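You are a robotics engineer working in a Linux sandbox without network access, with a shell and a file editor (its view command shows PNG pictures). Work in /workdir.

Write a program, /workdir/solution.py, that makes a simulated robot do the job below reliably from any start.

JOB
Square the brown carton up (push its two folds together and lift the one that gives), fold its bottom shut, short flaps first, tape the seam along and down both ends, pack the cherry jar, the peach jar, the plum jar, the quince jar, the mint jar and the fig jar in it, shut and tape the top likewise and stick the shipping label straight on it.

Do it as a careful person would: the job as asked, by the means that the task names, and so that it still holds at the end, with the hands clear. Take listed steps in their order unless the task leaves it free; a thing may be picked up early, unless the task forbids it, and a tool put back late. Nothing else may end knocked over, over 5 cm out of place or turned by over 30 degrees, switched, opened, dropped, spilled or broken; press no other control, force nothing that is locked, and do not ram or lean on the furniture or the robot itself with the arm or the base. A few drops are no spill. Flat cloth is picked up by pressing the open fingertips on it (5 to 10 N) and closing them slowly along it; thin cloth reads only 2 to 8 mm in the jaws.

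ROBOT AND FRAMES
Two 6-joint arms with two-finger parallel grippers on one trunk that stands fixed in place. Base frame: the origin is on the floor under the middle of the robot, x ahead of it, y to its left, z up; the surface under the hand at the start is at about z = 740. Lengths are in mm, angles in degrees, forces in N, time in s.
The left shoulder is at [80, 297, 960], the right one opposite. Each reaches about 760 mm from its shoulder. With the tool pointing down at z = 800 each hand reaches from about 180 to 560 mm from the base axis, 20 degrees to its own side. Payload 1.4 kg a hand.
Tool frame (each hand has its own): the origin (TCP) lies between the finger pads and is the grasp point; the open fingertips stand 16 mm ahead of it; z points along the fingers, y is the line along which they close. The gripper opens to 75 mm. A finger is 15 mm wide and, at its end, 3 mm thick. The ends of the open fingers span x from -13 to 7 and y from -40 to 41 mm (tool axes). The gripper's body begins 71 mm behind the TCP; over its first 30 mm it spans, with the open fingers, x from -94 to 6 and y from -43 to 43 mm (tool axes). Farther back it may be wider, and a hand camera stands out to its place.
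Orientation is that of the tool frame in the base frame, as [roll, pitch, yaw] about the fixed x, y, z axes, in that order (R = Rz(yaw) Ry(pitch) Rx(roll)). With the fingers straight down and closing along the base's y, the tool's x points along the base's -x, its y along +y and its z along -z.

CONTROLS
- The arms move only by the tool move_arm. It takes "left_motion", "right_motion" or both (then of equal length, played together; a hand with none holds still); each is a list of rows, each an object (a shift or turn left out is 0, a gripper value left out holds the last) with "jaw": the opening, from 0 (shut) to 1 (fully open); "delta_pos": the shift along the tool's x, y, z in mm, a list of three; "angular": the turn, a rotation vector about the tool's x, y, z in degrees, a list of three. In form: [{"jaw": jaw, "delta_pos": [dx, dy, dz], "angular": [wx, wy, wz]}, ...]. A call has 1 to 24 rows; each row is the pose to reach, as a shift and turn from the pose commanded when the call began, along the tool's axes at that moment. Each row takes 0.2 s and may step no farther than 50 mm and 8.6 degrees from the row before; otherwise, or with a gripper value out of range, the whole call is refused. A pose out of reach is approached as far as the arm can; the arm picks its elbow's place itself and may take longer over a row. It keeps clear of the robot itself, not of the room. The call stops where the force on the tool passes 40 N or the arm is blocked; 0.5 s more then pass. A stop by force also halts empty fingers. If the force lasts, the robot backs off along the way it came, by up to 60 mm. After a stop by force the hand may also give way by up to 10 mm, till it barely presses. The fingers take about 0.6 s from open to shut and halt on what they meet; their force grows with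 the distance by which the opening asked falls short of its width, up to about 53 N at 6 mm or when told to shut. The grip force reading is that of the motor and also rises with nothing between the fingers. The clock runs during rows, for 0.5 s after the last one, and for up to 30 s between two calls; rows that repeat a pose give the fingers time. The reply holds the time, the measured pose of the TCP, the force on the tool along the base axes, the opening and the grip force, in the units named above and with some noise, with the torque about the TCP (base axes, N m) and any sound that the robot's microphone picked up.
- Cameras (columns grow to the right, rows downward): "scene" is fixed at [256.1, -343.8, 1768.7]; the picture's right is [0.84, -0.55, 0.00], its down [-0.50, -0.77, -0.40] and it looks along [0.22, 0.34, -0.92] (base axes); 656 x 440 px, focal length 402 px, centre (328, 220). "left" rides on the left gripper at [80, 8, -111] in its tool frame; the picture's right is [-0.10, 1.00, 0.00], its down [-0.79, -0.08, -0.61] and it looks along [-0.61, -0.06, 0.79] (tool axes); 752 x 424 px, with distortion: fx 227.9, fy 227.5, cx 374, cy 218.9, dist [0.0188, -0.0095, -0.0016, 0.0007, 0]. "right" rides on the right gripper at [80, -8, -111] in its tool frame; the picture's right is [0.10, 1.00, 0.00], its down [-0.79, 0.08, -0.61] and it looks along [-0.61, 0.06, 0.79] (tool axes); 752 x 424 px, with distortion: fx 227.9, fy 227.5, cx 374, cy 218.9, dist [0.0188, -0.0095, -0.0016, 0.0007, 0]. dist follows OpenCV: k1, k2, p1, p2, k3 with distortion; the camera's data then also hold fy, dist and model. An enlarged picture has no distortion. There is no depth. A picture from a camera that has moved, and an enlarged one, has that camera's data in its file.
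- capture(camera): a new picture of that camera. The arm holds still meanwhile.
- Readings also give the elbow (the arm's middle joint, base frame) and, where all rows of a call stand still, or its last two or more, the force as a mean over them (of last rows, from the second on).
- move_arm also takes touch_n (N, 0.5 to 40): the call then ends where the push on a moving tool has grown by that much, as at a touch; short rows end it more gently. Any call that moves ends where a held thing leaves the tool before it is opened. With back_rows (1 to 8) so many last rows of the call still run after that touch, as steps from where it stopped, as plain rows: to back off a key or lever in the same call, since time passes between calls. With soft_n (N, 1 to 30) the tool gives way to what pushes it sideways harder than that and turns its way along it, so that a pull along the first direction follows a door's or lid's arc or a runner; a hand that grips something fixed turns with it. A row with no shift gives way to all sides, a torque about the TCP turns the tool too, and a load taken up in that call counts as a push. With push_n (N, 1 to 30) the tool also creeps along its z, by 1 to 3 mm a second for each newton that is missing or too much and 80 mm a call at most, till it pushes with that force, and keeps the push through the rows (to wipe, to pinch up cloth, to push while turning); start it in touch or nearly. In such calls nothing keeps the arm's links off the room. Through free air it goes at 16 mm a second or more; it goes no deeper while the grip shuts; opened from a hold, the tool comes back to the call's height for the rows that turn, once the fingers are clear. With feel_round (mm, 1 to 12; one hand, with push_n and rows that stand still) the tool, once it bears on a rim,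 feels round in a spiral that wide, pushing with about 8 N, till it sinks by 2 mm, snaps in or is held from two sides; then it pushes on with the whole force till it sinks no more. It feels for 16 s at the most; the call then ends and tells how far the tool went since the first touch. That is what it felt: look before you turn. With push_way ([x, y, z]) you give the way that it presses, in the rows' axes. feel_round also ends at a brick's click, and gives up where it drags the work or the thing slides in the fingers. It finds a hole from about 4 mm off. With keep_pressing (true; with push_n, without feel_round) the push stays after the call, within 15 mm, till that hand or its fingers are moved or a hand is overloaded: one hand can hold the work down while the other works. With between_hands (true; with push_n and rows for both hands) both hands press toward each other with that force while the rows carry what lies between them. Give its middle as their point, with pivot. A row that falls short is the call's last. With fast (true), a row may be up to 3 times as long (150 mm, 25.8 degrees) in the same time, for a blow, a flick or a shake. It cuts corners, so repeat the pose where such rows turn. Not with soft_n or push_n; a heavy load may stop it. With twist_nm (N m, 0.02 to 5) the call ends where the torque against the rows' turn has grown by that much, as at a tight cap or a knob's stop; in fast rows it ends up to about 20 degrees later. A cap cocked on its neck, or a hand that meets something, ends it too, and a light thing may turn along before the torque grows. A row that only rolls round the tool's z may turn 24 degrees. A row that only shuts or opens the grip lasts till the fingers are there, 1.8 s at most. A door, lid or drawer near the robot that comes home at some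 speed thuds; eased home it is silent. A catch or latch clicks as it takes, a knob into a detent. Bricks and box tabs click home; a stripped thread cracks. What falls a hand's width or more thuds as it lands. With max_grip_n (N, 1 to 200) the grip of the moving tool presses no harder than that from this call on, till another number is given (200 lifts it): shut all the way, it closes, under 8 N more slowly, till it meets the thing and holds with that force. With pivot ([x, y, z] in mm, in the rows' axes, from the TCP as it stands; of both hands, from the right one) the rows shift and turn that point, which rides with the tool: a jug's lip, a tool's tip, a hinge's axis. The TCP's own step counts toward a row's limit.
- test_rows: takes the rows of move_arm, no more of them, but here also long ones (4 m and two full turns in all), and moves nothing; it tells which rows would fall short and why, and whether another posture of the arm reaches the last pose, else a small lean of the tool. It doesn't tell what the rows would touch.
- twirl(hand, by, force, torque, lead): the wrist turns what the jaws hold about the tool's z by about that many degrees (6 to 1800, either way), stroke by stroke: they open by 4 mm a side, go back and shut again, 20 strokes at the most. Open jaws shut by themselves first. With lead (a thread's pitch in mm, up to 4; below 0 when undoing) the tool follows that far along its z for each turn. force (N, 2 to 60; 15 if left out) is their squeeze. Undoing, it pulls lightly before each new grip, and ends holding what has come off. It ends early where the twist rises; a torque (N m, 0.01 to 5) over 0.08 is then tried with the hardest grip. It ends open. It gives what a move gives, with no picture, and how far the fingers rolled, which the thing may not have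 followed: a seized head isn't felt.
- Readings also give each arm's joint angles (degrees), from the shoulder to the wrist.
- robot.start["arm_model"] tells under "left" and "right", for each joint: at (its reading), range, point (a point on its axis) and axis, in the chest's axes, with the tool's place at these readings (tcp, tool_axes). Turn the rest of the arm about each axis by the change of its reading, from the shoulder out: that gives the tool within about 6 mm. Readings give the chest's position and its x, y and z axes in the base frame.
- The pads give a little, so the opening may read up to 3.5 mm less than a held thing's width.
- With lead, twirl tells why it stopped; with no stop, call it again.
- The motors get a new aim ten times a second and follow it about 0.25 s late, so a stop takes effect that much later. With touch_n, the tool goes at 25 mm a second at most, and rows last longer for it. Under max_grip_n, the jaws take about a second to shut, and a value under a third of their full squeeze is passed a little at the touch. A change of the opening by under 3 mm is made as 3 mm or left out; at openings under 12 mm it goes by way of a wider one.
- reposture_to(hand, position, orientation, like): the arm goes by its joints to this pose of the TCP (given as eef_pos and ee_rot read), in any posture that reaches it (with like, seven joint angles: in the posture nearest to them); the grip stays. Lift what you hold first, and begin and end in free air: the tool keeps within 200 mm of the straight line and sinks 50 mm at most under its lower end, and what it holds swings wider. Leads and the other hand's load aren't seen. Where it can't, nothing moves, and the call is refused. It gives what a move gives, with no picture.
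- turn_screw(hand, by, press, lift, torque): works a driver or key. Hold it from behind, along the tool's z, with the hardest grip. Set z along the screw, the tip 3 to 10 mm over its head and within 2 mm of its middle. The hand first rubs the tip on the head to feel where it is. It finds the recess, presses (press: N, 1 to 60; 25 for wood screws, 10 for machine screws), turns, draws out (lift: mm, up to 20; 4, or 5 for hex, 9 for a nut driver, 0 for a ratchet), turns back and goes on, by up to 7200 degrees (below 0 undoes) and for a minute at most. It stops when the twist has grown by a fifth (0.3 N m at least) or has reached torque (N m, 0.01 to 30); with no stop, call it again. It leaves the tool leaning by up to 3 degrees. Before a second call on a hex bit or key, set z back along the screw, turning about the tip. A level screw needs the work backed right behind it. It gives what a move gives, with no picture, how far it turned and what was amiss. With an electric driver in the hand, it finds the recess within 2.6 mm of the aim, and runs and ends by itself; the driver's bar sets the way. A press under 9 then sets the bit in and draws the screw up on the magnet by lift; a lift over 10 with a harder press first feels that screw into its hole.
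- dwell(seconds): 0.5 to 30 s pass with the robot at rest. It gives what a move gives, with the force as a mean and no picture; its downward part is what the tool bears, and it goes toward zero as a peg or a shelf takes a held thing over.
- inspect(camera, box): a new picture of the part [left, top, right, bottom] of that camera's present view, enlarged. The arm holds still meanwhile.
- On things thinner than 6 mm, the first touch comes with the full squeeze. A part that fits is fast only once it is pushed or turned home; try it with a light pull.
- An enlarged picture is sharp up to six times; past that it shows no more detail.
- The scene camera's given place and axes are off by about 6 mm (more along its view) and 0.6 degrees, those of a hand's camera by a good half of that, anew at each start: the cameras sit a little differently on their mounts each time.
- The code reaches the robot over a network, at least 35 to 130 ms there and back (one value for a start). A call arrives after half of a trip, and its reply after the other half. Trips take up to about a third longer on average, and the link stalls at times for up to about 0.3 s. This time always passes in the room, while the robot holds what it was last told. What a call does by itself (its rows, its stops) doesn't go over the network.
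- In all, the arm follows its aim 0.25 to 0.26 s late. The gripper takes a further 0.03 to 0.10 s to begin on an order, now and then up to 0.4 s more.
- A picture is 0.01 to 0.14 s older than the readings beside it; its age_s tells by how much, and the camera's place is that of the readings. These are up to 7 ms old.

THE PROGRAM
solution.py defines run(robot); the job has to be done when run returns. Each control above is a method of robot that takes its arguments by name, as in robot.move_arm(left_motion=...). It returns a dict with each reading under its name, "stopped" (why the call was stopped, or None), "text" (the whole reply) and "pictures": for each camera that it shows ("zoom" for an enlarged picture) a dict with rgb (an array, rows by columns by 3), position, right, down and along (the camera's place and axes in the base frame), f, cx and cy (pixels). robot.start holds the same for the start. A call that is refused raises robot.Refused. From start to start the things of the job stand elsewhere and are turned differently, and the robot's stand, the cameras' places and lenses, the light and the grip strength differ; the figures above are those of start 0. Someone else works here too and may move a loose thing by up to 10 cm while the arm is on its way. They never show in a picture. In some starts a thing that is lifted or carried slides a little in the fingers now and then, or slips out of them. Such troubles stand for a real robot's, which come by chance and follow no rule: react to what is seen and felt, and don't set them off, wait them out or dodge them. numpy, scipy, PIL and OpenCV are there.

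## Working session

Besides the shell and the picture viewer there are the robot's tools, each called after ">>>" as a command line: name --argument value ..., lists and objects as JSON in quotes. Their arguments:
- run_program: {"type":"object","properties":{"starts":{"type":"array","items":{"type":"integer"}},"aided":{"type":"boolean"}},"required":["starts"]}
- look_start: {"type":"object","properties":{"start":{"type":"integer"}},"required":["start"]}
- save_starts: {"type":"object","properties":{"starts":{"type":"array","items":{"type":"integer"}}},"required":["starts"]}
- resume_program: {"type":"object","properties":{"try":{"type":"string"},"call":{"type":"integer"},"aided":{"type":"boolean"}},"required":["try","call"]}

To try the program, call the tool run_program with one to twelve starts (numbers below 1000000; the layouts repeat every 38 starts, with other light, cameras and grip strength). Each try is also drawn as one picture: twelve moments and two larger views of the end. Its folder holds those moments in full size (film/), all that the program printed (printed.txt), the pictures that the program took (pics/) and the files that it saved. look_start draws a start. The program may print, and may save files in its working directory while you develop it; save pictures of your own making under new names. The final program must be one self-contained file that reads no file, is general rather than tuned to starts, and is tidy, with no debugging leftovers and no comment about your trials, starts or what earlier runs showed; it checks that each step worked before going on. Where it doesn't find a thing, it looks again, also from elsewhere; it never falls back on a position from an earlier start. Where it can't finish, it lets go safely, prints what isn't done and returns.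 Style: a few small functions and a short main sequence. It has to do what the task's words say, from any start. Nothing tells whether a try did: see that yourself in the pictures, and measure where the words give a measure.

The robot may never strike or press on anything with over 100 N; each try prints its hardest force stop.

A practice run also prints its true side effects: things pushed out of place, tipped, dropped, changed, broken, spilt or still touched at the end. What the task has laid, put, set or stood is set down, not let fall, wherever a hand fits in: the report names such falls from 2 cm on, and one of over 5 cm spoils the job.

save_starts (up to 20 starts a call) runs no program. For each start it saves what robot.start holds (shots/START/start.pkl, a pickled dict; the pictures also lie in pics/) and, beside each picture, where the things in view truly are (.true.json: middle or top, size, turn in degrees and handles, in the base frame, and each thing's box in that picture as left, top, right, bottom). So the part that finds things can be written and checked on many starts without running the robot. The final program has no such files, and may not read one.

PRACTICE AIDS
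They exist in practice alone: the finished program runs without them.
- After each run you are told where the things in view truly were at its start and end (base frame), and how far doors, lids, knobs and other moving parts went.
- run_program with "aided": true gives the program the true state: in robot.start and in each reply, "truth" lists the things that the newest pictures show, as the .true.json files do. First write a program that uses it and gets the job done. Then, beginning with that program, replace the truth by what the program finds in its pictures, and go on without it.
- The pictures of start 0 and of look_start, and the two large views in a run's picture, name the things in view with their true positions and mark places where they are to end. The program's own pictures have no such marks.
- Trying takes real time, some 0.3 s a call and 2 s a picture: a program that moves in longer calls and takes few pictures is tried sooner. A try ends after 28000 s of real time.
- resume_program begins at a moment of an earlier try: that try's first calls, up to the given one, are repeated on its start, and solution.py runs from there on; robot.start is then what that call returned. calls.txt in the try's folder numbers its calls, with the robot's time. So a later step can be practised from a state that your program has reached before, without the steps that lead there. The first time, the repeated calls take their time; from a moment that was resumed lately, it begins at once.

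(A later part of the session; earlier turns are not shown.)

>>> run_program --starts '[102,98,107,108,109,110,111,112,113,114,115,116]'

```text
start 102: the program ran to its end; ended at 1465 s after 730 calls; force stops 0; side effects: none; picture: runs/133_start102/film.png
truly, at the start (base frame, mm): brown carton middle [404.0, 137.0, 742.0], turned -6.0 degrees; cherry jar middle [219.0, 383.0, 770.0], turned -173.0 degrees; brown carton inside top [400.0, 97.0, 818.0], turned -6.0 degrees; peach jar middle [452.0, 282.0, 770.0], turned -17.0 degrees; plum jar middle [504.0, 387.0, 770.0], turned 65.0 degrees; quince jar middle [395.0, 496.0, 770.0], turned 178.0 degrees; mint jar middle [281.0, 467.0, 770.0], turned -178.0 degrees; fig jar middle [552.0, 299.0, 770.0], turned 111.0 degrees; shipping label middle [389.0, -399.0, 815.0], turned -102.0 degrees; brown carton left bottom flap middle [361.0, 61.0, 748.0], turned to 0.0 degrees (shut 90.0, open 0.0); brown carton front bottom flap middle [396.0, 53.0, 742.0], turned to 0.0 degrees (shut 90.0, open 0.0); brown carton left wall middle [369.0, 140.0, 748.0], turned to 2.0 degrees (shut 90.0, open 0.0); brown carton left top flap middle [377.0, 220.0, 748.0], turned to 0.0 degrees (shut 90.0, open 0.0); brown carton front top flap middle [413.0, 220.0, 742.0], turned to 0.0 degrees (shut 90.0, open 0.0); brown carton back bottom flap middle [545.0, 39.0, 751.0], turned to 0.0 degrees (shut 90.0, open 0.0); brown carton back wall middle [553.0, 122.0, 751.0], turned to 178.0 degrees (shut 90.0, open 0.0)
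truly, at the end (base frame, mm): brown carton middle [507.0, 36.0, 787.0], turned -42.0 degrees; shipping label middle [437.0, -62.0, 835.0], turned -134.0 degrees; brown carton back top flap middle [434.0, -54.0, 833.0], turned to 90.1 degrees (shut 90.0, open 0.0); brown carton left top flap middle [404.0, 28.0, 829.0], turned to 89.9 degrees (shut 90.0, open 0.0); brown carton back wall middle [408.0, -82.0, 787.0], turned to 92.5 degrees (shut 90.0, open 0.0); brown carton left wall middle [375.0, 52.0, 787.0], turned to 87.5 degrees (shut 90.0, open 0.0); label feeder middle [415.0, -405.0, 777.0], turned -102.0 degrees; red tape gun middle [459.0, -258.0, 769.0], turned 2.0 degrees; brown carton right top flap middle [511.0, -74.0, 829.0], turned to 89.9 degrees (shut 90.0, open 0.0); brown carton front top flap middle [481.0, 8.0, 833.0], turned to 90.2 degrees (shut 90.0, open 0.0); brown carton right wall middle [540.0, -99.0, 787.0], turned to 87.5 degrees (shut 90.0, open 0.0)
truly, parts that move: brown carton left bottom flap turns from 90 (shut) to 0 (open) degrees: 0 at the start, 0 to 152.8 on the way, 89.7 at the end; brown carton front bottom flap turns from 90 (shut) to 0 (open) degrees: 0 at the start, -0.6 to 90.4 on the way, 90 at the end; brown carton left wall turns from 90 (shut) to 0 (open) degrees: 2 at the start, 2 to 135 on the way, 87.5 at the end; brown carton left top flap turns from 90 (shut) to 0 (open) degrees: 0 at the start, -1.4 to 105.7 on the way, 89.9 at the end; brown carton front top flap turns from 90 (shut) to 0 (open) degrees: 0 at the start, -2.7 to 90.3 on the way, 90.2 at the end; brown carton back bottom flap turns from 90 (shut) to 0 (open) degrees: 0 at the start, -42 to 90.4 on the way, 90 at the end; brown carton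 back wall turns from 90 (shut) to 0 (open) degrees: 178 at the start, 45 to 178 on the way, 92.5 at the end; brown carton right bottom flap turns from 90 (shut) to 0 (open) degrees: -0 at the start, -0.2 to 154.1 on the way, 89.7 at the end
tape_seam: stopped in row 5 (right hand): the held thing left the tool; the commanded pose is now the measured one

start 98: the program ran to its end; ended at 1780 s after 949 calls; force stops 0; side effects: none; picture: runs/133_start98/film.png
truly, at the start (base frame, mm): brown carton middle [340.0, 10.0, 742.0], turned -90.0 degrees; cherry jar middle [418.0, 389.0, 770.0], turned -39.0 degrees; brown carton inside top [300.0, 10.0, 818.0], turned -90.0 degrees; peach jar middle [244.0, 246.0, 770.0], turned -80.0 degrees; plum jar middle [536.0, 202.0, 770.0], turned -174.0 degrees; quince jar middle [280.0, 325.0, 770.0], turned -24.0 degrees; mint jar middle [446.0, 301.0, 770.0], turned 9.0 degrees; fig jar middle [514.0, -36.0, 770.0], turned -65.0 degrees; shipping label middle [425.0, -490.0, 815.0], turned -90.0 degrees; brown carton back bottom flap middle [256.0, -140.0, 751.0], turned to 0.0 degrees (shut 90.0, open 0.0); brown carton front bottom flap middle [256.0, 10.0, 742.0], turned to 0.0 degrees (shut 90.0, open 0.0); brown carton back wall middle [340.0, -140.0, 751.0], turned to 178.0 degrees (shut 90.0, open 0.0); brown carton left bottom flap middle [260.0, 45.0, 748.0], turned to 0.0 degrees (shut 90.0, open 0.0); brown carton left wall middle [340.0, 45.0, 748.0], turned to 2.0 degrees (shut 90.0, open 0.0); brown carton back top flap middle [424.0, -140.0, 751.0], turned to 0.0 degrees (shut 90.0, open 0.0); brown carton front top flap middle [424.0, 10.0, 742.0], turned to 0.0 degrees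 (shut 90.0, open 0.0)
truly, at the end (base frame, mm): brown carton middle [502.0, -106.0, 787.0], turned -49.0 degrees; shipping label middle [413.0, -179.0, 835.0], turned 42.0 degrees; brown carton back top flap middle [418.0, -185.0, 833.0], turned to 90.1 degrees (shut 90.0, open 0.0); brown carton left top flap middle [397.0, -103.0, 829.0], turned to 89.9 degrees (shut 90.0, open 0.0); brown carton back wall middle [389.0, -211.0, 787.0], turned to 91.5 degrees (shut 90.0, open 0.0); brown carton front top flap middle [473.0, -132.0, 833.0], turned to 90.2 degrees (shut 90.0, open 0.0); brown carton right top flap middle [494.0, -214.0, 829.0], turned to 89.9 degrees (shut 90.0, open 0.0); brown carton left wall middle [371.0, -75.0, 787.0], turned to 88.5 degrees (shut 90.0, open 0.0); red tape gun middle [362.0, -344.0, 769.0], turned 8.0 degrees; brown carton right wall middle [519.0, -243.0, 787.0], turned to 88.5 degrees (shut 90.0, open 0.0); label feeder middle [451.0, -490.0, 777.0], turned -90.0 degrees
truly, parts that move: brown carton back bottom flap turns from 90 (shut) to 0 (open) degrees: 0 at the start, -41.7 to 90.3 on the way, 90 at the end; brown carton front bottom flap turns from 90 (shut) to 0 (open) degrees: 0 at the start, 0 to 90.4 on the way, 90 at the end; brown carton back wall turns from 90 (shut) to 0 (open) degrees: 178 at the start, 45 to 178 on the way, 91.5 at the end; brown carton left bottom flap turns from 90 (shut) to 0 (open) degrees: 0 at the start, 0 to 149.4 on the way, 89.7 at the end; brown carton left wall turns from 90 (shut) to 0 (open) degrees: 2 at the start, 2 to 135 on the way, 88.5 at the end; brown carton back top flap turns from 90 (shut) to 0 (open) degrees: 0 at the start, -4.4 to 90.3 on the way, 90.1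 at the end; brown carton front top flap turns from 90 (shut) to 0 (open) degrees: 0 at the start, -1.3 to 90.3 on the way, 90.2 at the end; brown carton left top flap turns from 90 (shut) to 0 (open) degrees: 0 at the start, -0.6 to 105.6 on the way, 89.9 at the end
clear_jars: the jar is not in the fingers
pack_jars: the jar is not in the fingers
pack_jars: a pose was not reached
pack_jars: a pose was not reached
pack_jars: a pose was not reached
pack_jars: a pose was not reached
pack_jars: a pose was not reached
pack_jars: a pose was not reached
pack_jars: a pose was not reached
tape_seam: the flaps do not stay down

start 107: the program ran to its end; ended at 1865 s after 1015 calls; force stops 0; side effects: none; picture: runs/133_start107/film.png
truly, at the start (base frame, mm): cherry jar middle [387.0, 243.0, 770.0], turned -21.0 degrees; brown carton inside top [468.0, 39.0, 818.0], turned -80.0 degrees; peach jar middle [287.0, 246.0, 770.0], turned 68.0 degrees; plum jar middle [432.0, 375.0, 770.0], turned 108.0 degrees; quince jar middle [567.0, 218.0, 770.0], turned 20.0 degrees; mint jar middle [651.0, 327.0, 770.0], turned -160.0 degrees; fig jar middle [539.0, 438.0, 770.0], turned 44.0 degrees; shipping label middle [530.0, -473.0, 815.0], turned -108.0 degrees; brown carton front bottom flap middle [424.0, 31.0, 742.0], turned to 0.0 degrees (shut 90.0, open 0.0); brown carton left bottom flap middle [422.0, 67.0, 748.0], turned to 0.0 degrees (shut 90.0, open 0.0); brown carton back bottom flap middle [450.0, -116.0, 751.0], turned to 0.0 degrees (shut 90.0, open 0.0); brown carton left wall middle [501.0, 80.0, 748.0], turned to 2.0 degrees (shut 90.0, open 0.0); brown carton back wall middle [532.0, -102.0, 751.0], turned to 178.0 degrees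 (shut 90.0, open 0.0); brown carton left top flap middle [580.0, 94.0, 748.0], turned to 0.0 degrees (shut 90.0, open 0.0); brown carton front top flap middle [590.0, 60.0, 742.0], turned to 0.0 degrees (shut 90.0, open 0.0); red tape gun middle [465.0, -307.0, 769.0], turned -3.0 degrees
truly, at the end (base frame, mm): brown carton middle [500.0, 50.0, 787.0], turned -40.0 degrees; shipping label middle [435.0, -54.0, 835.0], turned -132.0 degrees; brown carton left top flap middle [398.0, 37.0, 829.0], turned to 89.9 degrees (shut 90.0, open 0.0); brown carton back top flap middle [432.0, -43.0, 833.0], turned to 90.2 degrees (shut 90.0, open 0.0); brown carton left wall middle [368.0, 60.0, 787.0], turned to 87.5 degrees (shut 90.0, open 0.0); brown carton back wall middle [407.0, -73.0, 787.0], turned to 92.5 degrees (shut 90.0, open 0.0); brown carton right top flap middle [510.0, -60.0, 829.0], turned to 89.9 degrees (shut 90.0, open 0.0); brown carton front top flap middle [476.0, 20.0, 833.0], turned to 90.2 degrees (shut 90.0, open 0.0); red tape gun middle [461.0, -309.0, 769.0], turned -4.0 degrees; brown carton right wall middle [540.0, -83.0, 787.0], turned to 87.5 degrees (shut 90.0, open 0.0)
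truly, parts that move: brown carton front bottom flap turns from 90 (shut) to 0 (open) degrees: 0 at the start, 0 to 90.4 on the way, 90.1 at the end; brown carton left bottom flap turns from 90 (shut) to 0 (open) degrees: 0 at the start, 0 to 148.4 on the way, 89.7 at the end; brown carton back bottom flap turns from 90 (shut) to 0 (open) degrees: 0 at the start, -38.6 to 90.4 on the way, 90 at the end; brown carton left wall turns from 90 (shut) to 0 (open) degrees: 2 at the start, 2 to 135 on the way, 87.5 at the end; brown carton back wall turns from 90 (shut) to 0 (open) degrees: 178 at the start, 45 to 178 on the way, 92.5 at the end; brown carton left top flap turns from 90 (shut) to 0 (open) degrees: 0 at the start, -1.4 to 105 on the way, 89.9 at the end; brown carton front top flap turns from 90 (shut) to 0 (open) degrees: 0 at the start, -4 to 90.3 on the way, 90.2 at the end; brown carton right bottom flap turns from 90 (shut) to 0 (open) degrees: -0 at the start, -0.1 to 150.1 on the way, 89.7 at the end
clear_jars: the jar is not in the fingers
square_up: the flap is not in the fingers
square_up: the flap is not in the fingers
square_up: the flap is not in the fingers
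square_up: the carton was moved
square_up: the carton was moved
square_up: the carton was moved
square_up: the flap is not in the fingers
square_up: the carton was moved
square_up: a pose was not reached

start 108: the program ran to its end; ended at 1436 s after 744 calls; force stops 0; side effects: none; picture: runs/133_start108/film.png
truly, at the start (base frame, mm): brown carton middle [390.0, 24.0, 742.0], turned -88.0 degrees; cherry jar middle [618.0, 273.0, 770.0], turned 179.0 degrees; brown carton inside top [351.0, 23.0, 818.0], turned -88.0 degrees; peach jar middle [366.0, 334.0, 770.0], turned -26.0 degrees; plum jar middle [424.0, 235.0, 770.0], turned -174.0 degrees; quince jar middle [470.0, 327.0, 770.0], turned -26.0 degrees; mint jar middle [669.0, -120.0, 770.0], turned -150.0 degrees; fig jar middle [515.0, 418.0, 770.0], turned 50.0 degrees; shipping label middle [560.0, -513.0, 815.0], turned -93.0 degrees; brown carton left bottom flap middle [309.0, 57.0, 748.0], turned to 0.0 degrees (shut 90.0, open 0.0); brown carton right bottom flap middle [316.0, -163.0, 744.0], turned to -0.0 degrees (shut 90.0, open 0.0); brown carton left wall middle [389.0, 59.0, 748.0], turned to 2.0 degrees (shut 90.0, open 0.0); red tape gun middle [533.0, -354.0, 769.0], turned 3.0 degrees; brown carton right wall middle [396.0, -161.0, 744.0], turned to 2.0 degrees (shut 90.0, open 0.0); brown carton front bottom flap middle [306.0, 21.0, 742.0], turned to 0.0 degrees (shut 90.0, open 0.0); brown carton back bottom flap middle [311.0, -128.0, 751.0], turned to 0.0 degrees (shut 90.0, open 0.0)
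truly, at the end (base frame, mm): brown carton middle [525.0, 42.0, 787.0], turned -41.0 degrees; shipping label middle [453.0, -46.0, 835.0], turned 49.0 degrees; brown carton left top flap middle [422.0, 31.0, 829.0], turned to 89.9 degrees (shut 90.0, open 0.0); brown carton back top flap middle [454.0, -49.0, 833.0], turned to 90.1 degrees (shut 90.0, open 0.0); brown carton left wall middle [392.0, 55.0, 787.0], turned to 87.8 degrees (shut 90.0, open 0.0); brown carton back wall middle [429.0, -78.0, 787.0], turned to 92.2 degrees (shut 90.0, open 0.0); brown carton right top flap middle [532.0, -67.0, 829.0], turned to 89.9 degrees (shut 90.0, open 0.0); brown carton front top flap middle [500.0, 13.0, 833.0], turned to 90.2 degrees (shut 90.0, open 0.0); brown carton right wall middle [562.0, -91.0, 787.0], turned to 87.8 degrees (shut 90.0, open 0.0)
truly, parts that move: brown carton left bottom flap turns from 90 (shut) to 0 (open) degrees: 0 at the start, 0 to 151.7 on the way, 89.7 at the end; brown carton right bottom flap turns from 90 (shut) to 0 (open) degrees: -0 at the start, -0 to 148.9 on the way, 89.7 at the end; brown carton left wall turns from 90 (shut) to 0 (open) degrees: 2 at the start, 2 to 135 on the way, 87.8 at the end; brown carton right wall turns from 90 (shut) to 0 (open) degrees: 2 at the start, 2 to 89.6 on the way, 87.8 at the end; brown carton front bottom flap turns from 90 (shut) to 0 (open) degrees: 0 at the start, 0 to 90.4 on the way, 90 at the end; brown carton back bottom flap turns from 90 (shut) to 0 (open) degrees: 0 at the start, -42.8 to 90.4 on the way, 90 at the end; brown carton back wall turns from 90 (shut) to 0 (open) degrees: 178 at the start, 45 to 178 on the way, 92.2 at the end; brown carton right top flap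 turns from 90 (shut) to 0 (open) degrees: -0 at the start, -3.5 to 107.7 on the way, 89.9 at the end
clear_jars: stopped in row 6 (left hand): the held thing left the tool; the commanded pose is now the measured one
turn_over: the carton was moved

start 109: the program ran to its end; ended at 1436 s after 719 calls; force stops 0; side effects: none; picture: runs/133_start109/film.png
truly, at the start (base frame, mm): cherry jar middle [419.0, 270.0, 770.0], turned -17.0 degrees; brown carton inside top [450.0, 110.0, 818.0], turned -90.0 degrees; peach jar middle [321.0, 303.0, 770.0], turned -138.0 degrees; plum jar middle [657.0, 95.0, 770.0], turned 37.0 degrees; quince jar middle [678.0, 341.0, 770.0], turned 20.0 degrees; mint jar middle [362.0, 486.0, 770.0], turned 142.0 degrees; fig jar middle [604.0, 477.0, 770.0], turned 39.0 degrees; shipping label middle [575.0, -390.0, 815.0], turned -90.0 degrees; brown carton back bottom flap middle [406.0, -40.0, 751.0], turned to 0.0 degrees (shut 90.0, open 0.0); brown carton front bottom flap middle [406.0, 110.0, 742.0], turned to 0.0 degrees (shut 90.0, open 0.0); brown carton left bottom flap middle [410.0, 145.0, 748.0], turned to 0.0 degrees (shut 90.0, open 0.0); brown carton back wall middle [490.0, -40.0, 751.0], turned to 178.0 degrees (shut 90.0, open 0.0); brown carton left wall middle [490.0, 145.0, 748.0], turned to 2.0 degrees (shut 90.0, open 0.0); brown carton back top flap middle [574.0, -40.0, 751.0], turned to 0.0 degrees (shut 90.0, open 0.0); red tape gun middle [499.0, -246.0, 769.0], turned 10.0 degrees; brown carton front top flap middle [574.0, 110.0, 742.0], turned to 0.0 degrees (shut 90.0, open 0.0)
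truly, at the end (base frame, mm): brown carton middle [503.0, 45.0, 787.0], turned -39.0 degrees; shipping label middle [437.0, -43.0, 835.0], turned 51.0 degrees; brown carton back top flap middle [436.0, -48.0, 833.0], turned to 90.1 degrees (shut 90.0, open 0.0); brown carton left top flap middle [401.0, 31.0, 829.0], turned to 89.9 degrees (shut 90.0, open 0.0); brown carton back wall middle [412.0, -78.0, 787.0], turned to 92.6 degrees (shut 90.0, open 0.0); brown carton left wall middle [371.0, 54.0, 787.0], turned to 87.4 degrees (shut 90.0, open 0.0); brown carton right top flap middle [514.0, -64.0, 829.0], turned to 89.9 degrees (shut 90.0, open 0.0); brown carton front top flap middle [479.0, 16.0, 833.0], turned to 90.2 degrees (shut 90.0, open 0.0); red tape gun middle [504.0, -247.0, 769.0], turned 9.0 degrees; brown carton right wall middle [544.0, -87.0, 787.0], turned to 87.4 degrees (shut 90.0, open 0.0)
truly, parts that move: brown carton back bottom flap turns from 90 (shut) to 0 (open) degrees: 0 at the start, -41.7 to 90.4 on the way, 90 at the end; brown carton front bottom flap turns from 90 (shut) to 0 (open) degrees: 0 at the start, 0 to 90.4 on the way, 90 at the end; brown carton left bottom flap turns from 90 (shut) to 0 (open) degrees: 0 at the start, 0 to 150 on the way, 89.7 at the end; brown carton back wall turns from 90 (shut) to 0 (open) degrees: 178 at the start, 45 to 178 on the way, 92.6 at the end; brown carton left wall turns from 90 (shut) to 0 (open) degrees: 2 at the start, 2 to 135 on the way, 87.4 at the end; brown carton back top flap turns from 90 (shut) to 0 (open) degrees: 0 at the start, -4.1 to 90.3 on the way, 90.1 at the end; brown carton front top flap turns from 90 (shut) to 0 (open) degrees: 0 at the start, -5.6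 to 90.3 on the way, 90.2 at the end; brown carton right bottom flap turns from 90 (shut) to 0 (open) degrees: -0 at the start, -0 to 149.5 on the way, 89.7 at the end
pack_jars: the jar is not in the fingers

start 110: the program ran to its end; ended at 1518 s after 748 calls; force stops 0; side effects: none; picture: runs/133_start110/film.png
truly, at the start (base frame, mm): cherry jar middle [714.0, 154.0, 770.0], turned 141.0 degrees; brown carton inside top [460.0, 41.0, 818.0], turned -107.0 degrees; peach jar middle [422.0, 351.0, 770.0], turned 171.0 degrees; plum jar middle [663.0, -29.0, 770.0], turned -103.0 degrees; quince jar middle [566.0, 370.0, 770.0], turned -103.0 degrees; mint jar middle [585.0, 196.0, 770.0], turned 179.0 degrees; fig jar middle [495.0, 213.0, 770.0], turned 76.0 degrees; shipping label middle [706.0, -473.0, 815.0], turned -85.0 degrees; brown carton left bottom flap middle [432.0, 86.0, 748.0], turned to 0.0 degrees (shut 90.0, open 0.0); brown carton back bottom flap middle [374.0, -89.0, 751.0], turned to 0.0 degrees (shut 90.0, open 0.0); brown carton front bottom flap middle [418.0, 54.0, 742.0], turned to 0.0 degrees (shut 90.0, open 0.0); brown carton left wall middle [508.0, 62.0, 748.0], turned to 2.0 degrees (shut 90.0, open 0.0); brown carton back wall middle [454.0, -114.0, 751.0], turned to 178.0 degrees (shut 90.0, open 0.0); brown carton left top flap middle [585.0, 39.0, 748.0], turned to 0.0 degrees (shut 90.0, open 0.0); brown carton back top flap middle [534.0, -139.0, 751.0], turned to 0.0 degrees (shut 90.0, open 0.0); brown carton front top flap middle [578.0, 4.0, 742.0], turned to 0.0 degrees (shut 90.0, open 0.0)
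truly, at the end (base frame, mm): brown carton middle [515.0, 56.0, 787.0], turned -36.0 degrees; shipping label middle [450.0, -35.0, 835.0], turned 54.0 degrees; brown carton left top flap middle [413.0, 38.0, 829.0], turned to 89.9 degrees (shut 90.0, open 0.0); brown carton left wall middle [381.0, 60.0, 787.0], turned to 88.4 degrees (shut 90.0, open 0.0); brown carton back top flap middle [450.0, -39.0, 833.0], turned to 90.1 degrees (shut 90.0, open 0.0); brown carton back wall middle [428.0, -70.0, 787.0], turned to 91.6 degrees (shut 90.0, open 0.0); brown carton front top flap middle [493.0, 26.0, 833.0], turned to 90.2 degrees (shut 90.0, open 0.0); brown carton right top flap middle [530.0, -51.0, 829.0], turned to 89.9 degrees (shut 90.0, open 0.0); red tape gun middle [488.0, -359.0, 769.0], turned 22.0 degrees; brown carton right wall middle [562.0, -73.0, 787.0], turned to 88.4 degrees (shut 90.0, open 0.0)
truly, parts that move: brown carton left bottom flap turns from 90 (shut) to 0 (open) degrees: 0 at the start, 0 to 149.9 on the way, 89.7 at the end; brown carton back bottom flap turns from 90 (shut) to 0 (open) degrees: 0 at the start, -42.9 to 90.6 on the way, 90 at the end; brown carton front bottom flap turns from 90 (shut) to 0 (open) degrees: 0 at the start, 0 to 90.5 on the way, 90 at the end; brown carton left wall turns from 90 (shut) to 0 (open) degrees: 2 at the start, 2 to 135 on the way, 88.4 at the end; brown carton back wall turns from 90 (shut) to 0 (open) degrees: 178 at the start, 45 to 178 on the way, 91.6 at the end; brown carton left top flap turns from 90 (shut) to 0 (open) degrees: 0 at the start, -0.9 to 105.8 on the way, 89.9 at the end; brown carton back top flap turns from 90 (shut) to 0 (open) degrees: 0 at the start, -3.8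 to 90.3 on the way, 90.1 at the end; brown carton front top flap turns from 90 (shut) to 0 (open) degrees: 0 at the start, -4.7 to 90.3 on the way, 90.2 at the end
clear_jars: something stands where the jar is to go

start 111: the program ran to its end; ended at 1423 s after 727 calls; force stops 0; side effects: none; picture: runs/133_start111/film.png
truly, at the start (base frame, mm): brown carton middle [426.0, 64.0, 742.0], turned -71.0 degrees; cherry jar middle [578.0, 305.0, 770.0], turned -104.0 degrees; brown carton inside top [389.0, 51.0, 818.0], turned -71.0 degrees; peach jar middle [342.0, 344.0, 770.0], turned 15.0 degrees; plum jar middle [462.0, 274.0, 770.0], turned -93.0 degrees; quince jar middle [594.0, 395.0, 770.0], turned 3.0 degrees; mint jar middle [627.0, 211.0, 770.0], turned -112.0 degrees; fig jar middle [382.0, 244.0, 770.0], turned -151.0 degrees; shipping label middle [552.0, -469.0, 815.0], turned -84.0 degrees; brown carton front bottom flap middle [347.0, 36.0, 742.0], turned to 0.0 degrees (shut 90.0, open 0.0); brown carton left bottom flap middle [339.0, 71.0, 748.0], turned to 0.0 degrees (shut 90.0, open 0.0); brown carton back bottom flap middle [396.0, -106.0, 751.0], turned to 0.0 degrees (shut 90.0, open 0.0); brown carton left wall middle [415.0, 97.0, 748.0], turned to 2.0 degrees (shut 90.0, open 0.0); brown carton back wall middle [475.0, -78.0, 751.0], turned to 178.0 degrees (shut 90.0, open 0.0); brown carton left top flap middle [490.0, 123.0, 748.0], turned to 0.0 degrees (shut 90.0, open 0.0); brown carton front top flap middle [506.0, 91.0, 742.0], turned to 0.0 degrees (shut 90.0, open 0.0)
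truly, at the end (base frame, mm): brown carton middle [512.0, 51.0, 787.0], turned -39.0 degrees; shipping label middle [433.0, -36.0, 835.0], turned 51.0 degrees; brown carton left top flap middle [409.0, 37.0, 829.0], turned to 89.9 degrees (shut 90.0, open 0.0); brown carton back top flap middle [443.0, -41.0, 833.0], turned to 90.1 degrees (shut 90.0, open 0.0); brown carton left wall middle [379.0, 60.0, 787.0], turned to 88.2 degrees (shut 90.0, open 0.0); brown carton back wall middle [419.0, -71.0, 787.0], turned to 91.8 degrees (shut 90.0, open 0.0); brown carton right top flap middle [522.0, -57.0, 829.0], turned to 89.9 degrees (shut 90.0, open 0.0); brown carton front top flap middle [488.0, 22.0, 833.0], turned to 90.2 degrees (shut 90.0, open 0.0); red tape gun middle [530.0, -309.0, 769.0], turned 2.0 degrees; brown carton right wall middle [553.0, -80.0, 787.0], turned to 88.2 degrees (shut 90.0, open 0.0)
truly, parts that move: brown carton front bottom flap turns from 90 (shut) to 0 (open) degrees: 0 at the start, 0 to 90.4 on the way, 90 at the end; brown carton left bottom flap turns from 90 (shut) to 0 (open) degrees: 0 at the start, 0 to 147.1 on the way, 89.7 at the end; brown carton back bottom flap turns from 90 (shut) to 0 (open) degrees: 0 at the start, -42.1 to 90.4 on the way, 90 at the end; brown carton left wall turns from 90 (shut) to 0 (open) degrees: 2 at the start, 2 to 135 on the way, 88.2 at the end; brown carton back wall turns from 90 (shut) to 0 (open) degrees: 178 at the start, 45 to 178 on the way, 91.8 at the end; brown carton left top flap turns from 90 (shut) to 0 (open) degrees: 0 at the start, -0.8 to 105.6 on the way, 89.9 at the end; brown carton front top flap turns from 90 (shut) to 0 (open) degrees: 0 at the start, -4.5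 to 90.3 on the way, 90.2 at the end; brown carton right bottom flap turns from 90 (shut) to 0 (open) degrees: -0 at the start, -0.2 to 148.8 on the way, 89.7 at the end
pack_jars: the jar is not in the fingers

start 112: the program ran to its end; ended at 1399 s after 682 calls; force stops 0; side effects: none; picture: runs/133_start112/film.png
truly, at the start (base frame, mm): brown carton middle [398.0, 173.0, 742.0], turned -108.0 degrees; cherry jar middle [312.0, 432.0, 770.0], turned -76.0 degrees; brown carton inside top [361.0, 186.0, 818.0], turned -108.0 degrees; peach jar middle [661.0, 442.0, 770.0], turned -49.0 degrees; plum jar middle [404.0, 337.0, 770.0], turned 84.0 degrees; quince jar middle [419.0, 505.0, 770.0], turned 121.0 degrees; mint jar middle [488.0, 421.0, 770.0], turned 19.0 degrees; fig jar middle [568.0, 334.0, 770.0], turned 135.0 degrees; shipping label middle [473.0, -397.0, 815.0], turned -57.0 degrees; brown carton back bottom flap middle [271.0, 58.0, 751.0], turned to 0.0 degrees (shut 90.0, open 0.0); brown carton back wall middle [351.0, 31.0, 751.0], turned to 178.0 degrees (shut 90.0, open 0.0); brown carton back top flap middle [430.0, 5.0, 751.0], turned to 0.0 degrees (shut 90.0, open 0.0); brown carton front bottom flap middle [319.0, 200.0, 742.0], turned to 0.0 degrees (shut 90.0, open 0.0); brown carton left bottom flap middle [333.0, 232.0, 748.0], turned to 0.0 degrees (shut 90.0, open 0.0); brown carton left wall middle [409.0, 207.0, 748.0], turned to 2.0 degrees (shut 90.0, open 0.0); brown carton front top flap middle [478.0, 147.0, 742.0], turned to 0.0 degrees (shut 90.0, open 0.0)
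truly, at the end (base frame, mm): brown carton middle [522.0, 99.0, 787.0], turned -38.0 degrees; shipping label middle [455.0, 1.0, 835.0], turned 52.0 degrees; brown carton left top flap middle [421.0, 83.0, 829.0], turned to 89.9 degrees (shut 90.0, open 0.0); brown carton left wall middle [389.0, 105.0, 787.0], turned to 87.4 degrees (shut 90.0, open 0.0); brown carton front top flap middle [499.0, 69.0, 833.0], turned to 90.2 degrees (shut 90.0, open 0.0); brown carton back top flap middle [456.0, 4.0, 833.0], turned to 90.1 degrees (shut 90.0, open 0.0); red tape gun middle [462.0, -197.0, 769.0], turned 2.0 degrees; brown carton back wall middle [433.0, -26.0, 787.0], turned to 92.6 degrees (shut 90.0, open 0.0); label feeder middle [494.0, -383.0, 777.0], turned -57.0 degrees; brown carton right top flap middle [535.0, -10.0, 829.0], turned to 89.9 degrees (shut 90.0, open 0.0)
truly, parts that move: brown carton back bottom flap turns from 90 (shut) to 0 (open) degrees: 0 at the start, -41.5 to 90.4 on the way, 90 at the end; brown carton back wall turns from 90 (shut) to 0 (open) degrees: 178 at the start, 45 to 178 on the way, 92.6 at the end; brown carton back top flap turns from 90 (shut) to 0 (open) degrees: 0 at the start, -4.1 to 90.3 on the way, 90.1 at the end; brown carton front bottom flap turns from 90 (shut) to 0 (open) degrees: 0 at the start, 0 to 90.4 on the way, 90 at the end; brown carton left bottom flap turns from 90 (shut) to 0 (open) degrees: 0 at the start, 0 to 151 on the way, 89.7 at the end; brown carton left wall turns from 90 (shut) to 0 (open) degrees: 2 at the start, 2 to 135 on the way, 87.4 at the end; brown carton front top flap turns from 90 (shut) to 0 (open) degrees: 0 at the start, -2.2 to 90.3 on the way, 90.2 at the end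; brown carton left top flap turns from 90 (shut) to 0 (open) degrees: 0 at the start, -0.8 to 104.9 on the way, 89.9 at the end

start 113: the program ran to its end; ended at 1423 s after 725 calls; force stops 0; side effects: none; picture: runs/133_start113/film.png
truly, at the start (base frame, mm): brown carton middle [440.0, 110.0, 742.0], turned -90.0 degrees; cherry jar middle [634.0, 268.0, 770.0], turned 34.0 degrees; brown carton inside top [400.0, 110.0, 818.0], turned -90.0 degrees; peach jar middle [479.0, 336.0, 770.0], turned -90.0 degrees; plum jar middle [425.0, 478.0, 770.0], turned -170.0 degrees; quince jar middle [345.0, 316.0, 770.0], turned 68.0 degrees; mint jar middle [628.0, 180.0, 770.0], turned 109.0 degrees; fig jar middle [629.0, 368.0, 770.0], turned 34.0 degrees; shipping label middle [525.0, -390.0, 815.0], turned -90.0 degrees; brown carton back bottom flap middle [356.0, -40.0, 751.0], turned to 0.0 degrees (shut 90.0, open 0.0); brown carton front bottom flap middle [356.0, 110.0, 742.0], turned to 0.0 degrees (shut 90.0, open 0.0); brown carton back wall middle [440.0, -40.0, 751.0], turned to 178.0 degrees (shut 90.0, open 0.0); brown carton left bottom flap middle [360.0, 145.0, 748.0], turned to 0.0 degrees (shut 90.0, open 0.0); brown carton left wall middle [440.0, 145.0, 748.0], turned to 2.0 degrees (shut 90.0, open 0.0); brown carton back top flap middle [524.0, -40.0, 751.0], turned to 0.0 degrees (shut 90.0, open 0.0); brown carton front top flap middle [524.0, 110.0, 742.0], turned to 0.0 degrees (shut 90.0, open 0.0)
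truly, at the end (base frame, mm): brown carton middle [523.0, 46.0, 787.0], turned -40.0 degrees; shipping label middle [454.0, -41.0, 835.0], turned 50.0 degrees; brown carton left top flap middle [421.0, 33.0, 829.0], turned to 89.9 degrees (shut 90.0, open 0.0); brown carton back top flap middle [455.0, -47.0, 833.0], turned to 90.2 degrees (shut 90.0, open 0.0); brown carton left wall middle [391.0, 57.0, 787.0], turned to 87.4 degrees (shut 90.0, open 0.0); brown carton back wall middle [430.0, -76.0, 787.0], turned to 92.6 degrees (shut 90.0, open 0.0); red tape gun middle [453.0, -248.0, 769.0], turned 8.0 degrees; brown carton right top flap middle [532.0, -63.0, 829.0], turned to 89.9 degrees (shut 90.0, open 0.0); brown carton front top flap middle [499.0, 17.0, 833.0], turned to 90.2 degrees (shut 90.0, open 0.0); brown carton right wall middle [563.0, -87.0, 787.0], turned to 87.4 degrees (shut 90.0, open 0.0); label feeder middle [551.0, -390.0, 777.0], turned -90.0 degrees
truly, parts that move: brown carton back bottom flap turns from 90 (shut) to 0 (open) degrees: 0 at the start, -41.8 to 90.4 on the way, 90 at the end; brown carton front bottom flap turns from 90 (shut) to 0 (open) degrees: 0 at the start, 0 to 90.4 on the way, 90 at the end; brown carton back wall turns from 90 (shut) to 0 (open) degrees: 178 at the start, 45 to 178 on the way, 92.6 at the end; brown carton left bottom flap turns from 90 (shut) to 0 (open) degrees: 0 at the start, 0 to 151.6 on the way, 89.7 at the end; brown carton left wall turns from 90 (shut) to 0 (open) degrees: 2 at the start, 2 to 135 on the way, 87.4 at the end; brown carton back top flap turns from 90 (shut) to 0 (open) degrees: 0 at the start, -6.5 to 90.3 on the way, 90.2 at the end; brown carton front top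 flap turns from 90 (shut) to 0 (open) degrees: 0 at the start, -4 to 90.3 on the way, 90.2 at the end; brown carton left top flap turns from 90 (shut) to 0 (open) degrees: 0 at the start, -1.1 to 106.2 on the way, 89.9 at the end
clear_jars: stopped in row 4 (left hand): the held thing left the tool; the commanded pose is now the measured one

start 114: the program ran to its end; ended at 1542 s after 778 calls; force stops 0; side effects: none; picture: runs/133_start114/film.png
truly, at the start (base frame, mm): cherry jar middle [309.0, 326.0, 770.0], turned 97.0 degrees; brown carton inside top [446.0, 82.0, 818.0], turned -100.0 degrees; peach jar middle [533.0, 352.0, 770.0], turned -122.0 degrees; plum jar middle [638.0, 96.0, 770.0], turned 178.0 degrees; quince jar middle [450.0, 271.0, 770.0], turned -102.0 degrees; mint jar middle [346.0, 230.0, 770.0], turned -161.0 degrees; fig jar middle [637.0, 280.0, 770.0], turned -55.0 degrees; shipping label middle [539.0, -456.0, 815.0], turned -91.0 degrees; brown carton left bottom flap middle [412.0, 124.0, 748.0], turned to 0.0 degrees (shut 90.0, open 0.0); brown carton front bottom flap middle [402.0, 90.0, 742.0], turned to 0.0 degrees (shut 90.0, open 0.0); red tape gun middle [518.0, -309.0, 769.0], turned 3.0 degrees; brown carton left wall middle [491.0, 110.0, 748.0], turned to 2.0 degrees (shut 90.0, open 0.0); label feeder middle [565.0, -456.0, 777.0], turned -91.0 degrees; brown carton right bottom flap middle [374.0, -93.0, 744.0], turned to -0.0 degrees (shut 90.0, open 0.0); brown carton left top flap middle [570.0, 96.0, 748.0], turned to 0.0 degrees (shut 90.0, open 0.0); brown carton back bottom flap middle [376.0, -58.0, 751.0], turned to 0.0 degrees (shut 90.0, open 0.0)
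truly, at the end (base frame, mm): brown carton middle [512.0, 40.0, 787.0], turned -41.0 degrees; shipping label middle [438.0, -46.0, 835.0], turned 49.0 degrees; brown carton back top flap middle [437.0, -48.0, 833.0], turned to 90.1 degrees (shut 90.0, open 0.0); brown carton left top flap middle [407.0, 30.0, 829.0], turned to 89.9 degrees (shut 90.0, open 0.0); brown carton left wall middle [378.0, 55.0, 787.0], turned to 89.9 degrees (shut 90.0, open 0.0); brown carton back wall middle [413.0, -77.0, 787.0], turned to 90.1 degrees (shut 90.0, open 0.0); brown carton right top flap middle [518.0, -66.0, 829.0], turned to 89.9 degrees (shut 90.0, open 0.0); brown carton front top flap middle [488.0, 11.0, 833.0], turned to 90.2 degrees (shut 90.0, open 0.0); red tape gun middle [515.0, -313.0, 769.0], turned 1.0 degrees; brown carton right wall middle [547.0, -91.0, 787.0], turned to 89.9 degrees (shut 90.0, open 0.0)
truly, parts that move: brown carton left bottom flap turns from 90 (shut) to 0 (open) degrees: 0 at the start, 0 to 150.3 on the way, 89.7 at the end; brown carton front bottom flap turns from 90 (shut) to 0 (open) degrees: 0 at the start, 0 to 90.4 on the way, 90 at the end; brown carton left wall turns from 90 (shut) to 0 (open) degrees: 2 at the start, 2 to 135 on the way, 89.9 at the end; brown carton right bottom flap turns from 90 (shut) to 0 (open) degrees: -0 at the start, -0 to 149.6 on the way, 89.7 at the end; brown carton left top flap turns from 90 (shut) to 0 (open) degrees: 0 at the start, -0.7 to 105.3 on the way, 89.9 at the end; brown carton back bottom flap turns from 90 (shut) to 0 (open) degrees: 0 at the start, -43.6 to 90.4 on the way, 90 at the end; brown carton right wall turns from 90 (shut) to 0 (open) degrees: 2 at the start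, 2 to 89.9 on the way, 89.9 at the end; brown carton back wall turns from 90 (shut) to 0 (open) degrees: 178 at the start, 45 to 178 on the way, 90.1 at the end
fold_top_shorts: the flaps do not stay down

start 115: the program ran to its end; ended at 1504 s after 733 calls; force stops 0; side effects: none; picture: runs/133_start115/film.png
truly, at the start (base frame, mm): cherry jar middle [428.0, 518.0, 770.0], turned 159.0 degrees; brown carton inside top [495.0, 178.0, 818.0], turned -106.0 degrees; peach jar middle [567.0, 446.0, 770.0], turned 19.0 degrees; plum jar middle [513.0, 344.0, 770.0], turned -144.0 degrees; quince jar middle [702.0, 381.0, 770.0], turned 27.0 degrees; mint jar middle [733.0, 120.0, 770.0], turned -150.0 degrees; fig jar middle [679.0, 488.0, 770.0], turned -12.0 degrees; shipping label middle [539.0, -361.0, 815.0], turned -113.0 degrees; brown carton right bottom flap middle [404.0, 12.0, 744.0], turned to -0.0 degrees (shut 90.0, open 0.0); brown carton back bottom flap middle [410.0, 47.0, 751.0], turned to 0.0 degrees (shut 90.0, open 0.0); brown carton back wall middle [490.0, 23.0, 751.0], turned to 178.0 degrees (shut 90.0, open 0.0); brown carton front bottom flap middle [453.0, 191.0, 742.0], turned to 0.0 degrees (shut 90.0, open 0.0); brown carton back top flap middle [571.0, 0.0, 751.0], turned to 0.0 degrees (shut 90.0, open 0.0); brown carton left bottom flap middle [466.0, 223.0, 748.0], turned to 0.0 degrees (shut 90.0, open 0.0); brown carton left wall middle [543.0, 201.0, 748.0], turned to 2.0 degrees (shut 90.0, open 0.0); brown carton front top flap middle [613.0, 143.0, 742.0], turned to 0.0 degrees (shut 90.0, open 0.0)
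truly, at the end (base frame, mm): brown carton middle [517.0, 73.0, 787.0], turned -38.0 degrees; shipping label middle [451.0, -26.0, 835.0], turned -131.0 degrees; brown carton left top flap middle [415.0, 58.0, 829.0], turned to 89.9 degrees (shut 90.0, open 0.0); brown carton left wall middle [384.0, 80.0, 787.0], turned to 87.4 degrees (shut 90.0, open 0.0); brown carton back top flap middle [450.0, -21.0, 833.0], turned to 90.2 degrees (shut 90.0, open 0.0); brown carton front top flap middle [493.0, 43.0, 833.0], turned to 90.2 degrees (shut 90.0, open 0.0); brown carton back wall middle [427.0, -51.0, 787.0], turned to 92.6 degrees (shut 90.0, open 0.0); brown carton right top flap middle [529.0, -36.0, 829.0], turned to 89.9 degrees (shut 90.0, open 0.0); brown carton right wall middle [560.0, -58.0, 787.0], turned to 87.4 degrees (shut 90.0, open 0.0); label feeder middle [563.0, -371.0, 777.0], turned -113.0 degrees
truly, parts that move: brown carton right bottom flap turns from 90 (shut) to 0 (open) degrees: -0 at the start, -0 to 149.2 on the way, 89.8 at the end; brown carton back bottom flap turns from 90 (shut) to 0 (open) degrees: 0 at the start, -41.9 to 90.3 on the way, 90 at the end; brown carton back wall turns from 90 (shut) to 0 (open) degrees: 178 at the start, 45 to 178 on the way, 92.6 at the end; brown carton front bottom flap turns from 90 (shut) to 0 (open) degrees: 0 at the start, 0 to 90.4 on the way, 90 at the end; brown carton back top flap turns from 90 (shut) to 0 (open) degrees: 0 at the start, -3.8 to 90.3 on the way, 90.2 at the end; brown carton left bottom flap turns from 90 (shut) to 0 (open) degrees: 0 at the start, 0 to 152.2 on the way, 89.7 at the end; brown carton left wall turns from 90 (shut) to 0 (open) degrees: 2 at the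 start, 2 to 135 on the way, 87.4 at the end; brown carton front top flap turns from 90 (shut) to 0 (open) degrees: 0 at the start, -1.6 to 90.3 on the way, 90.2 at the end

start 116: the program ran to its end; ended at 1497 s after 751 calls; force stops 0; side effects: none; picture: runs/133_start116/film.png
truly, at the start (base frame, mm): brown carton middle [438.0, 22.0, 742.0], turned -101.0 degrees; cherry jar middle [468.0, 228.0, 770.0], turned -154.0 degrees; brown carton inside top [399.0, 29.0, 818.0], turned -101.0 degrees; peach jar middle [668.0, 145.0, 770.0], turned 93.0 degrees; plum jar middle [492.0, 316.0, 770.0], turned -70.0 degrees; quince jar middle [651.0, 233.0, 770.0], turned -153.0 degrees; mint jar middle [663.0, 349.0, 770.0], turned 112.0 degrees; fig jar middle [488.0, 471.0, 770.0], turned 95.0 degrees; shipping label middle [583.0, -451.0, 815.0], turned -117.0 degrees; brown carton back bottom flap middle [328.0, -110.0, 751.0], turned to 0.0 degrees (shut 90.0, open 0.0); brown carton front bottom flap middle [356.0, 37.0, 742.0], turned to 0.0 degrees (shut 90.0, open 0.0); brown carton left bottom flap middle [366.0, 71.0, 748.0], turned to 0.0 degrees (shut 90.0, open 0.0); brown carton back wall middle [411.0, -125.0, 751.0], turned to 178.0 degrees (shut 90.0, open 0.0); brown carton left wall middle [445.0, 57.0, 748.0], turned to 2.0 degrees (shut 90.0, open 0.0); brown carton back top flap middle [493.0, -141.0, 751.0], turned to 0.0 degrees (shut 90.0, open 0.0); brown carton left top flap middle [523.0, 42.0, 748.0], turned to 0.0 degrees (shut 90.0, open 0.0)
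truly, at the end (base frame, mm): brown carton middle [523.0, 47.0, 787.0], turned -40.0 degrees; shipping label middle [466.0, -50.0, 835.0], turned -132.0 degrees; brown carton left top flap middle [420.0, 35.0, 829.0], turned to 89.9 degrees (shut 90.0, open 0.0); brown carton back top flap middle [453.0, -44.0, 833.0], turned to 90.1 degrees (shut 90.0, open 0.0); brown carton left wall middle [390.0, 58.0, 787.0], turned to 88.1 degrees (shut 90.0, open 0.0); brown carton back wall middle [428.0, -74.0, 787.0], turned to 91.9 degrees (shut 90.0, open 0.0); brown carton right top flap middle [531.0, -61.0, 829.0], turned to 89.9 degrees (shut 90.0, open 0.0); brown carton front top flap middle [499.0, 18.0, 833.0], turned to 90.2 degrees (shut 90.0, open 0.0); brown carton right wall middle [561.0, -85.0, 787.0], turned to 88.1 degrees (shut 90.0, open 0.0); red tape gun middle [567.0, -313.0, 769.0], turned -2.0 degrees
truly, parts that move: brown carton back bottom flap turns from 90 (shut) to 0 (open) degrees: 0 at the start, -42.9 to 90.4 on the way, 90 at the end; brown carton front bottom flap turns from 90 (shut) to 0 (open) degrees: 0 at the start, 0 to 90.4 on the way, 90 at the end; brown carton left bottom flap turns from 90 (shut) to 0 (open) degrees: 0 at the start, 0 to 149.9 on the way, 89.7 at the end; brown carton back wall turns from 90 (shut) to 0 (open) degrees: 178 at the start, 45 to 178 on the way, 91.9 at the end; brown carton left wall turns from 90 (shut) to 0 (open) degrees: 2 at the start, 2 to 135 on the way, 88.1 at the end; brown carton back top flap turns from 90 (shut) to 0 (open) degrees: 0 at the start, -5.5 to 90.3 on the way, 90.1 at the end; brown carton left top flap turns from 90 (shut) to 0 (open) degrees: 0 at the start,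 -1.2 to 104.9 on the way, 89.9 at the end; brown carton right bottom flap turns from 90 (shut) to 0 (open) degrees: -0 at the start, -0.1 to 149.2 on the way, 89.7 at the end
pack_jars: the jar is not in the fingers
```

```bash
cd /workdir; cat src/chk.py; python3 src/chk.py 133 107 108 109 110 111 && cp pics/a.png pics/c1.png && python3 src/chk.py 133 112 113 114 115 116 && cp pics/a.png pics/c2.png && python3 src/chk.py 133 98 102 && cp pics/a.png pics/c3.png
```

```text
"""chk.py RUN s1 s2 ...: rest views after each taping and at the end"""
import sys,glob,cv2,numpy as np,json
run=sys.argv[1]; rows=[]
def crop(f):
    im=cv2.imread(f); b,g,r=cv2.GaussianBlur(im,(0,0),2).astype(float).transpose(2,0,1); t=r+g+b+20
    m=((r-b)/t>.05)&((r-g)/t<.2); teal=((b-r)/t>.04)&((g-r)/t>.04)
    hull=np.zeros(m.shape,np.uint8); n,l,st,c=cv2.connectedComponentsWithStats(cv2.morphologyEx(np.uint8(teal),cv2.MORPH_OPEN,np.ones((7,7))))
    cv2.fillConvexPoly(hull,cv2.convexHull(np.argwhere(l==1+st[1:,4].argmax())[:,::-1].astype(np.int32)),1)
    n,l,st,c=cv2.connectedComponentsWithStats(cv2.morphologyEx(np.uint8(m&(hull>0)),cv2.MORPH_OPEN,np.ones((9,9))))
    u,v=c[1+(st[1:,4]/(1+(np.linalg.norm(c[1:]-(374,150),axis=1)/120)**4)).argmax()] if n>1 else (374,150)
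    o=cv2.getRectSubPix(im,(170,150),(u,v)); o=np.clip(o*(115/max(o.mean(),1)),0,255).astype(np.uint8)
    o=cv2.resize(o,None,fx=1.8,fy=1.8,interpolation=cv2.INTER_CUBIC); cv2.putText(o,f.split('start')[1].replace('/pics/',' ')[:-4],(3,14),0,.5,(0,255,255),1); return o
for s in sys.argv[2:]:
    fs=sorted(glob.glob(f'/workdir/runs/{run}_start{s}/pics/*t.png'),key=lambda f:int(f.split('/')[-1].split('_')[0])); n=[int(f.split('/')[-1].split('_')[0]) for f in fs]
    ks=[k for k in range(1,len(fs)-2) if n[k]-n[k-1]>=25 and n[k]>230 and 'right' in fs[k] and 'right' in fs[k-1] and 'left' in fs[k+1]]
    last=max(k for k in range(len(fs)) if 'left' in fs[k]); print(s,[n[k] for k in ks])
    ks=(ks+ks)[:2] if len(ks)<2 else [ks[0],ks[-1]]
    rows.append(np.hstack([crop(fs[k+j]) for k in ks for j in (1,2)]+[crop(fs[last]),crop(fs[last+1])]))
cv2.imwrite('/workdir/pics/a.png',np.vstack(rows))
107 [691, 1021]
108 [407, 745]
109 [365, 718]
110 [415, 749]
111 [377, 726]
112 [335, 668]
113 [387, 723]
114 [378, 779]
115 [380, 732]
116 [395, 751]
98 [411, 889, 954]
102 [369, 727]
```

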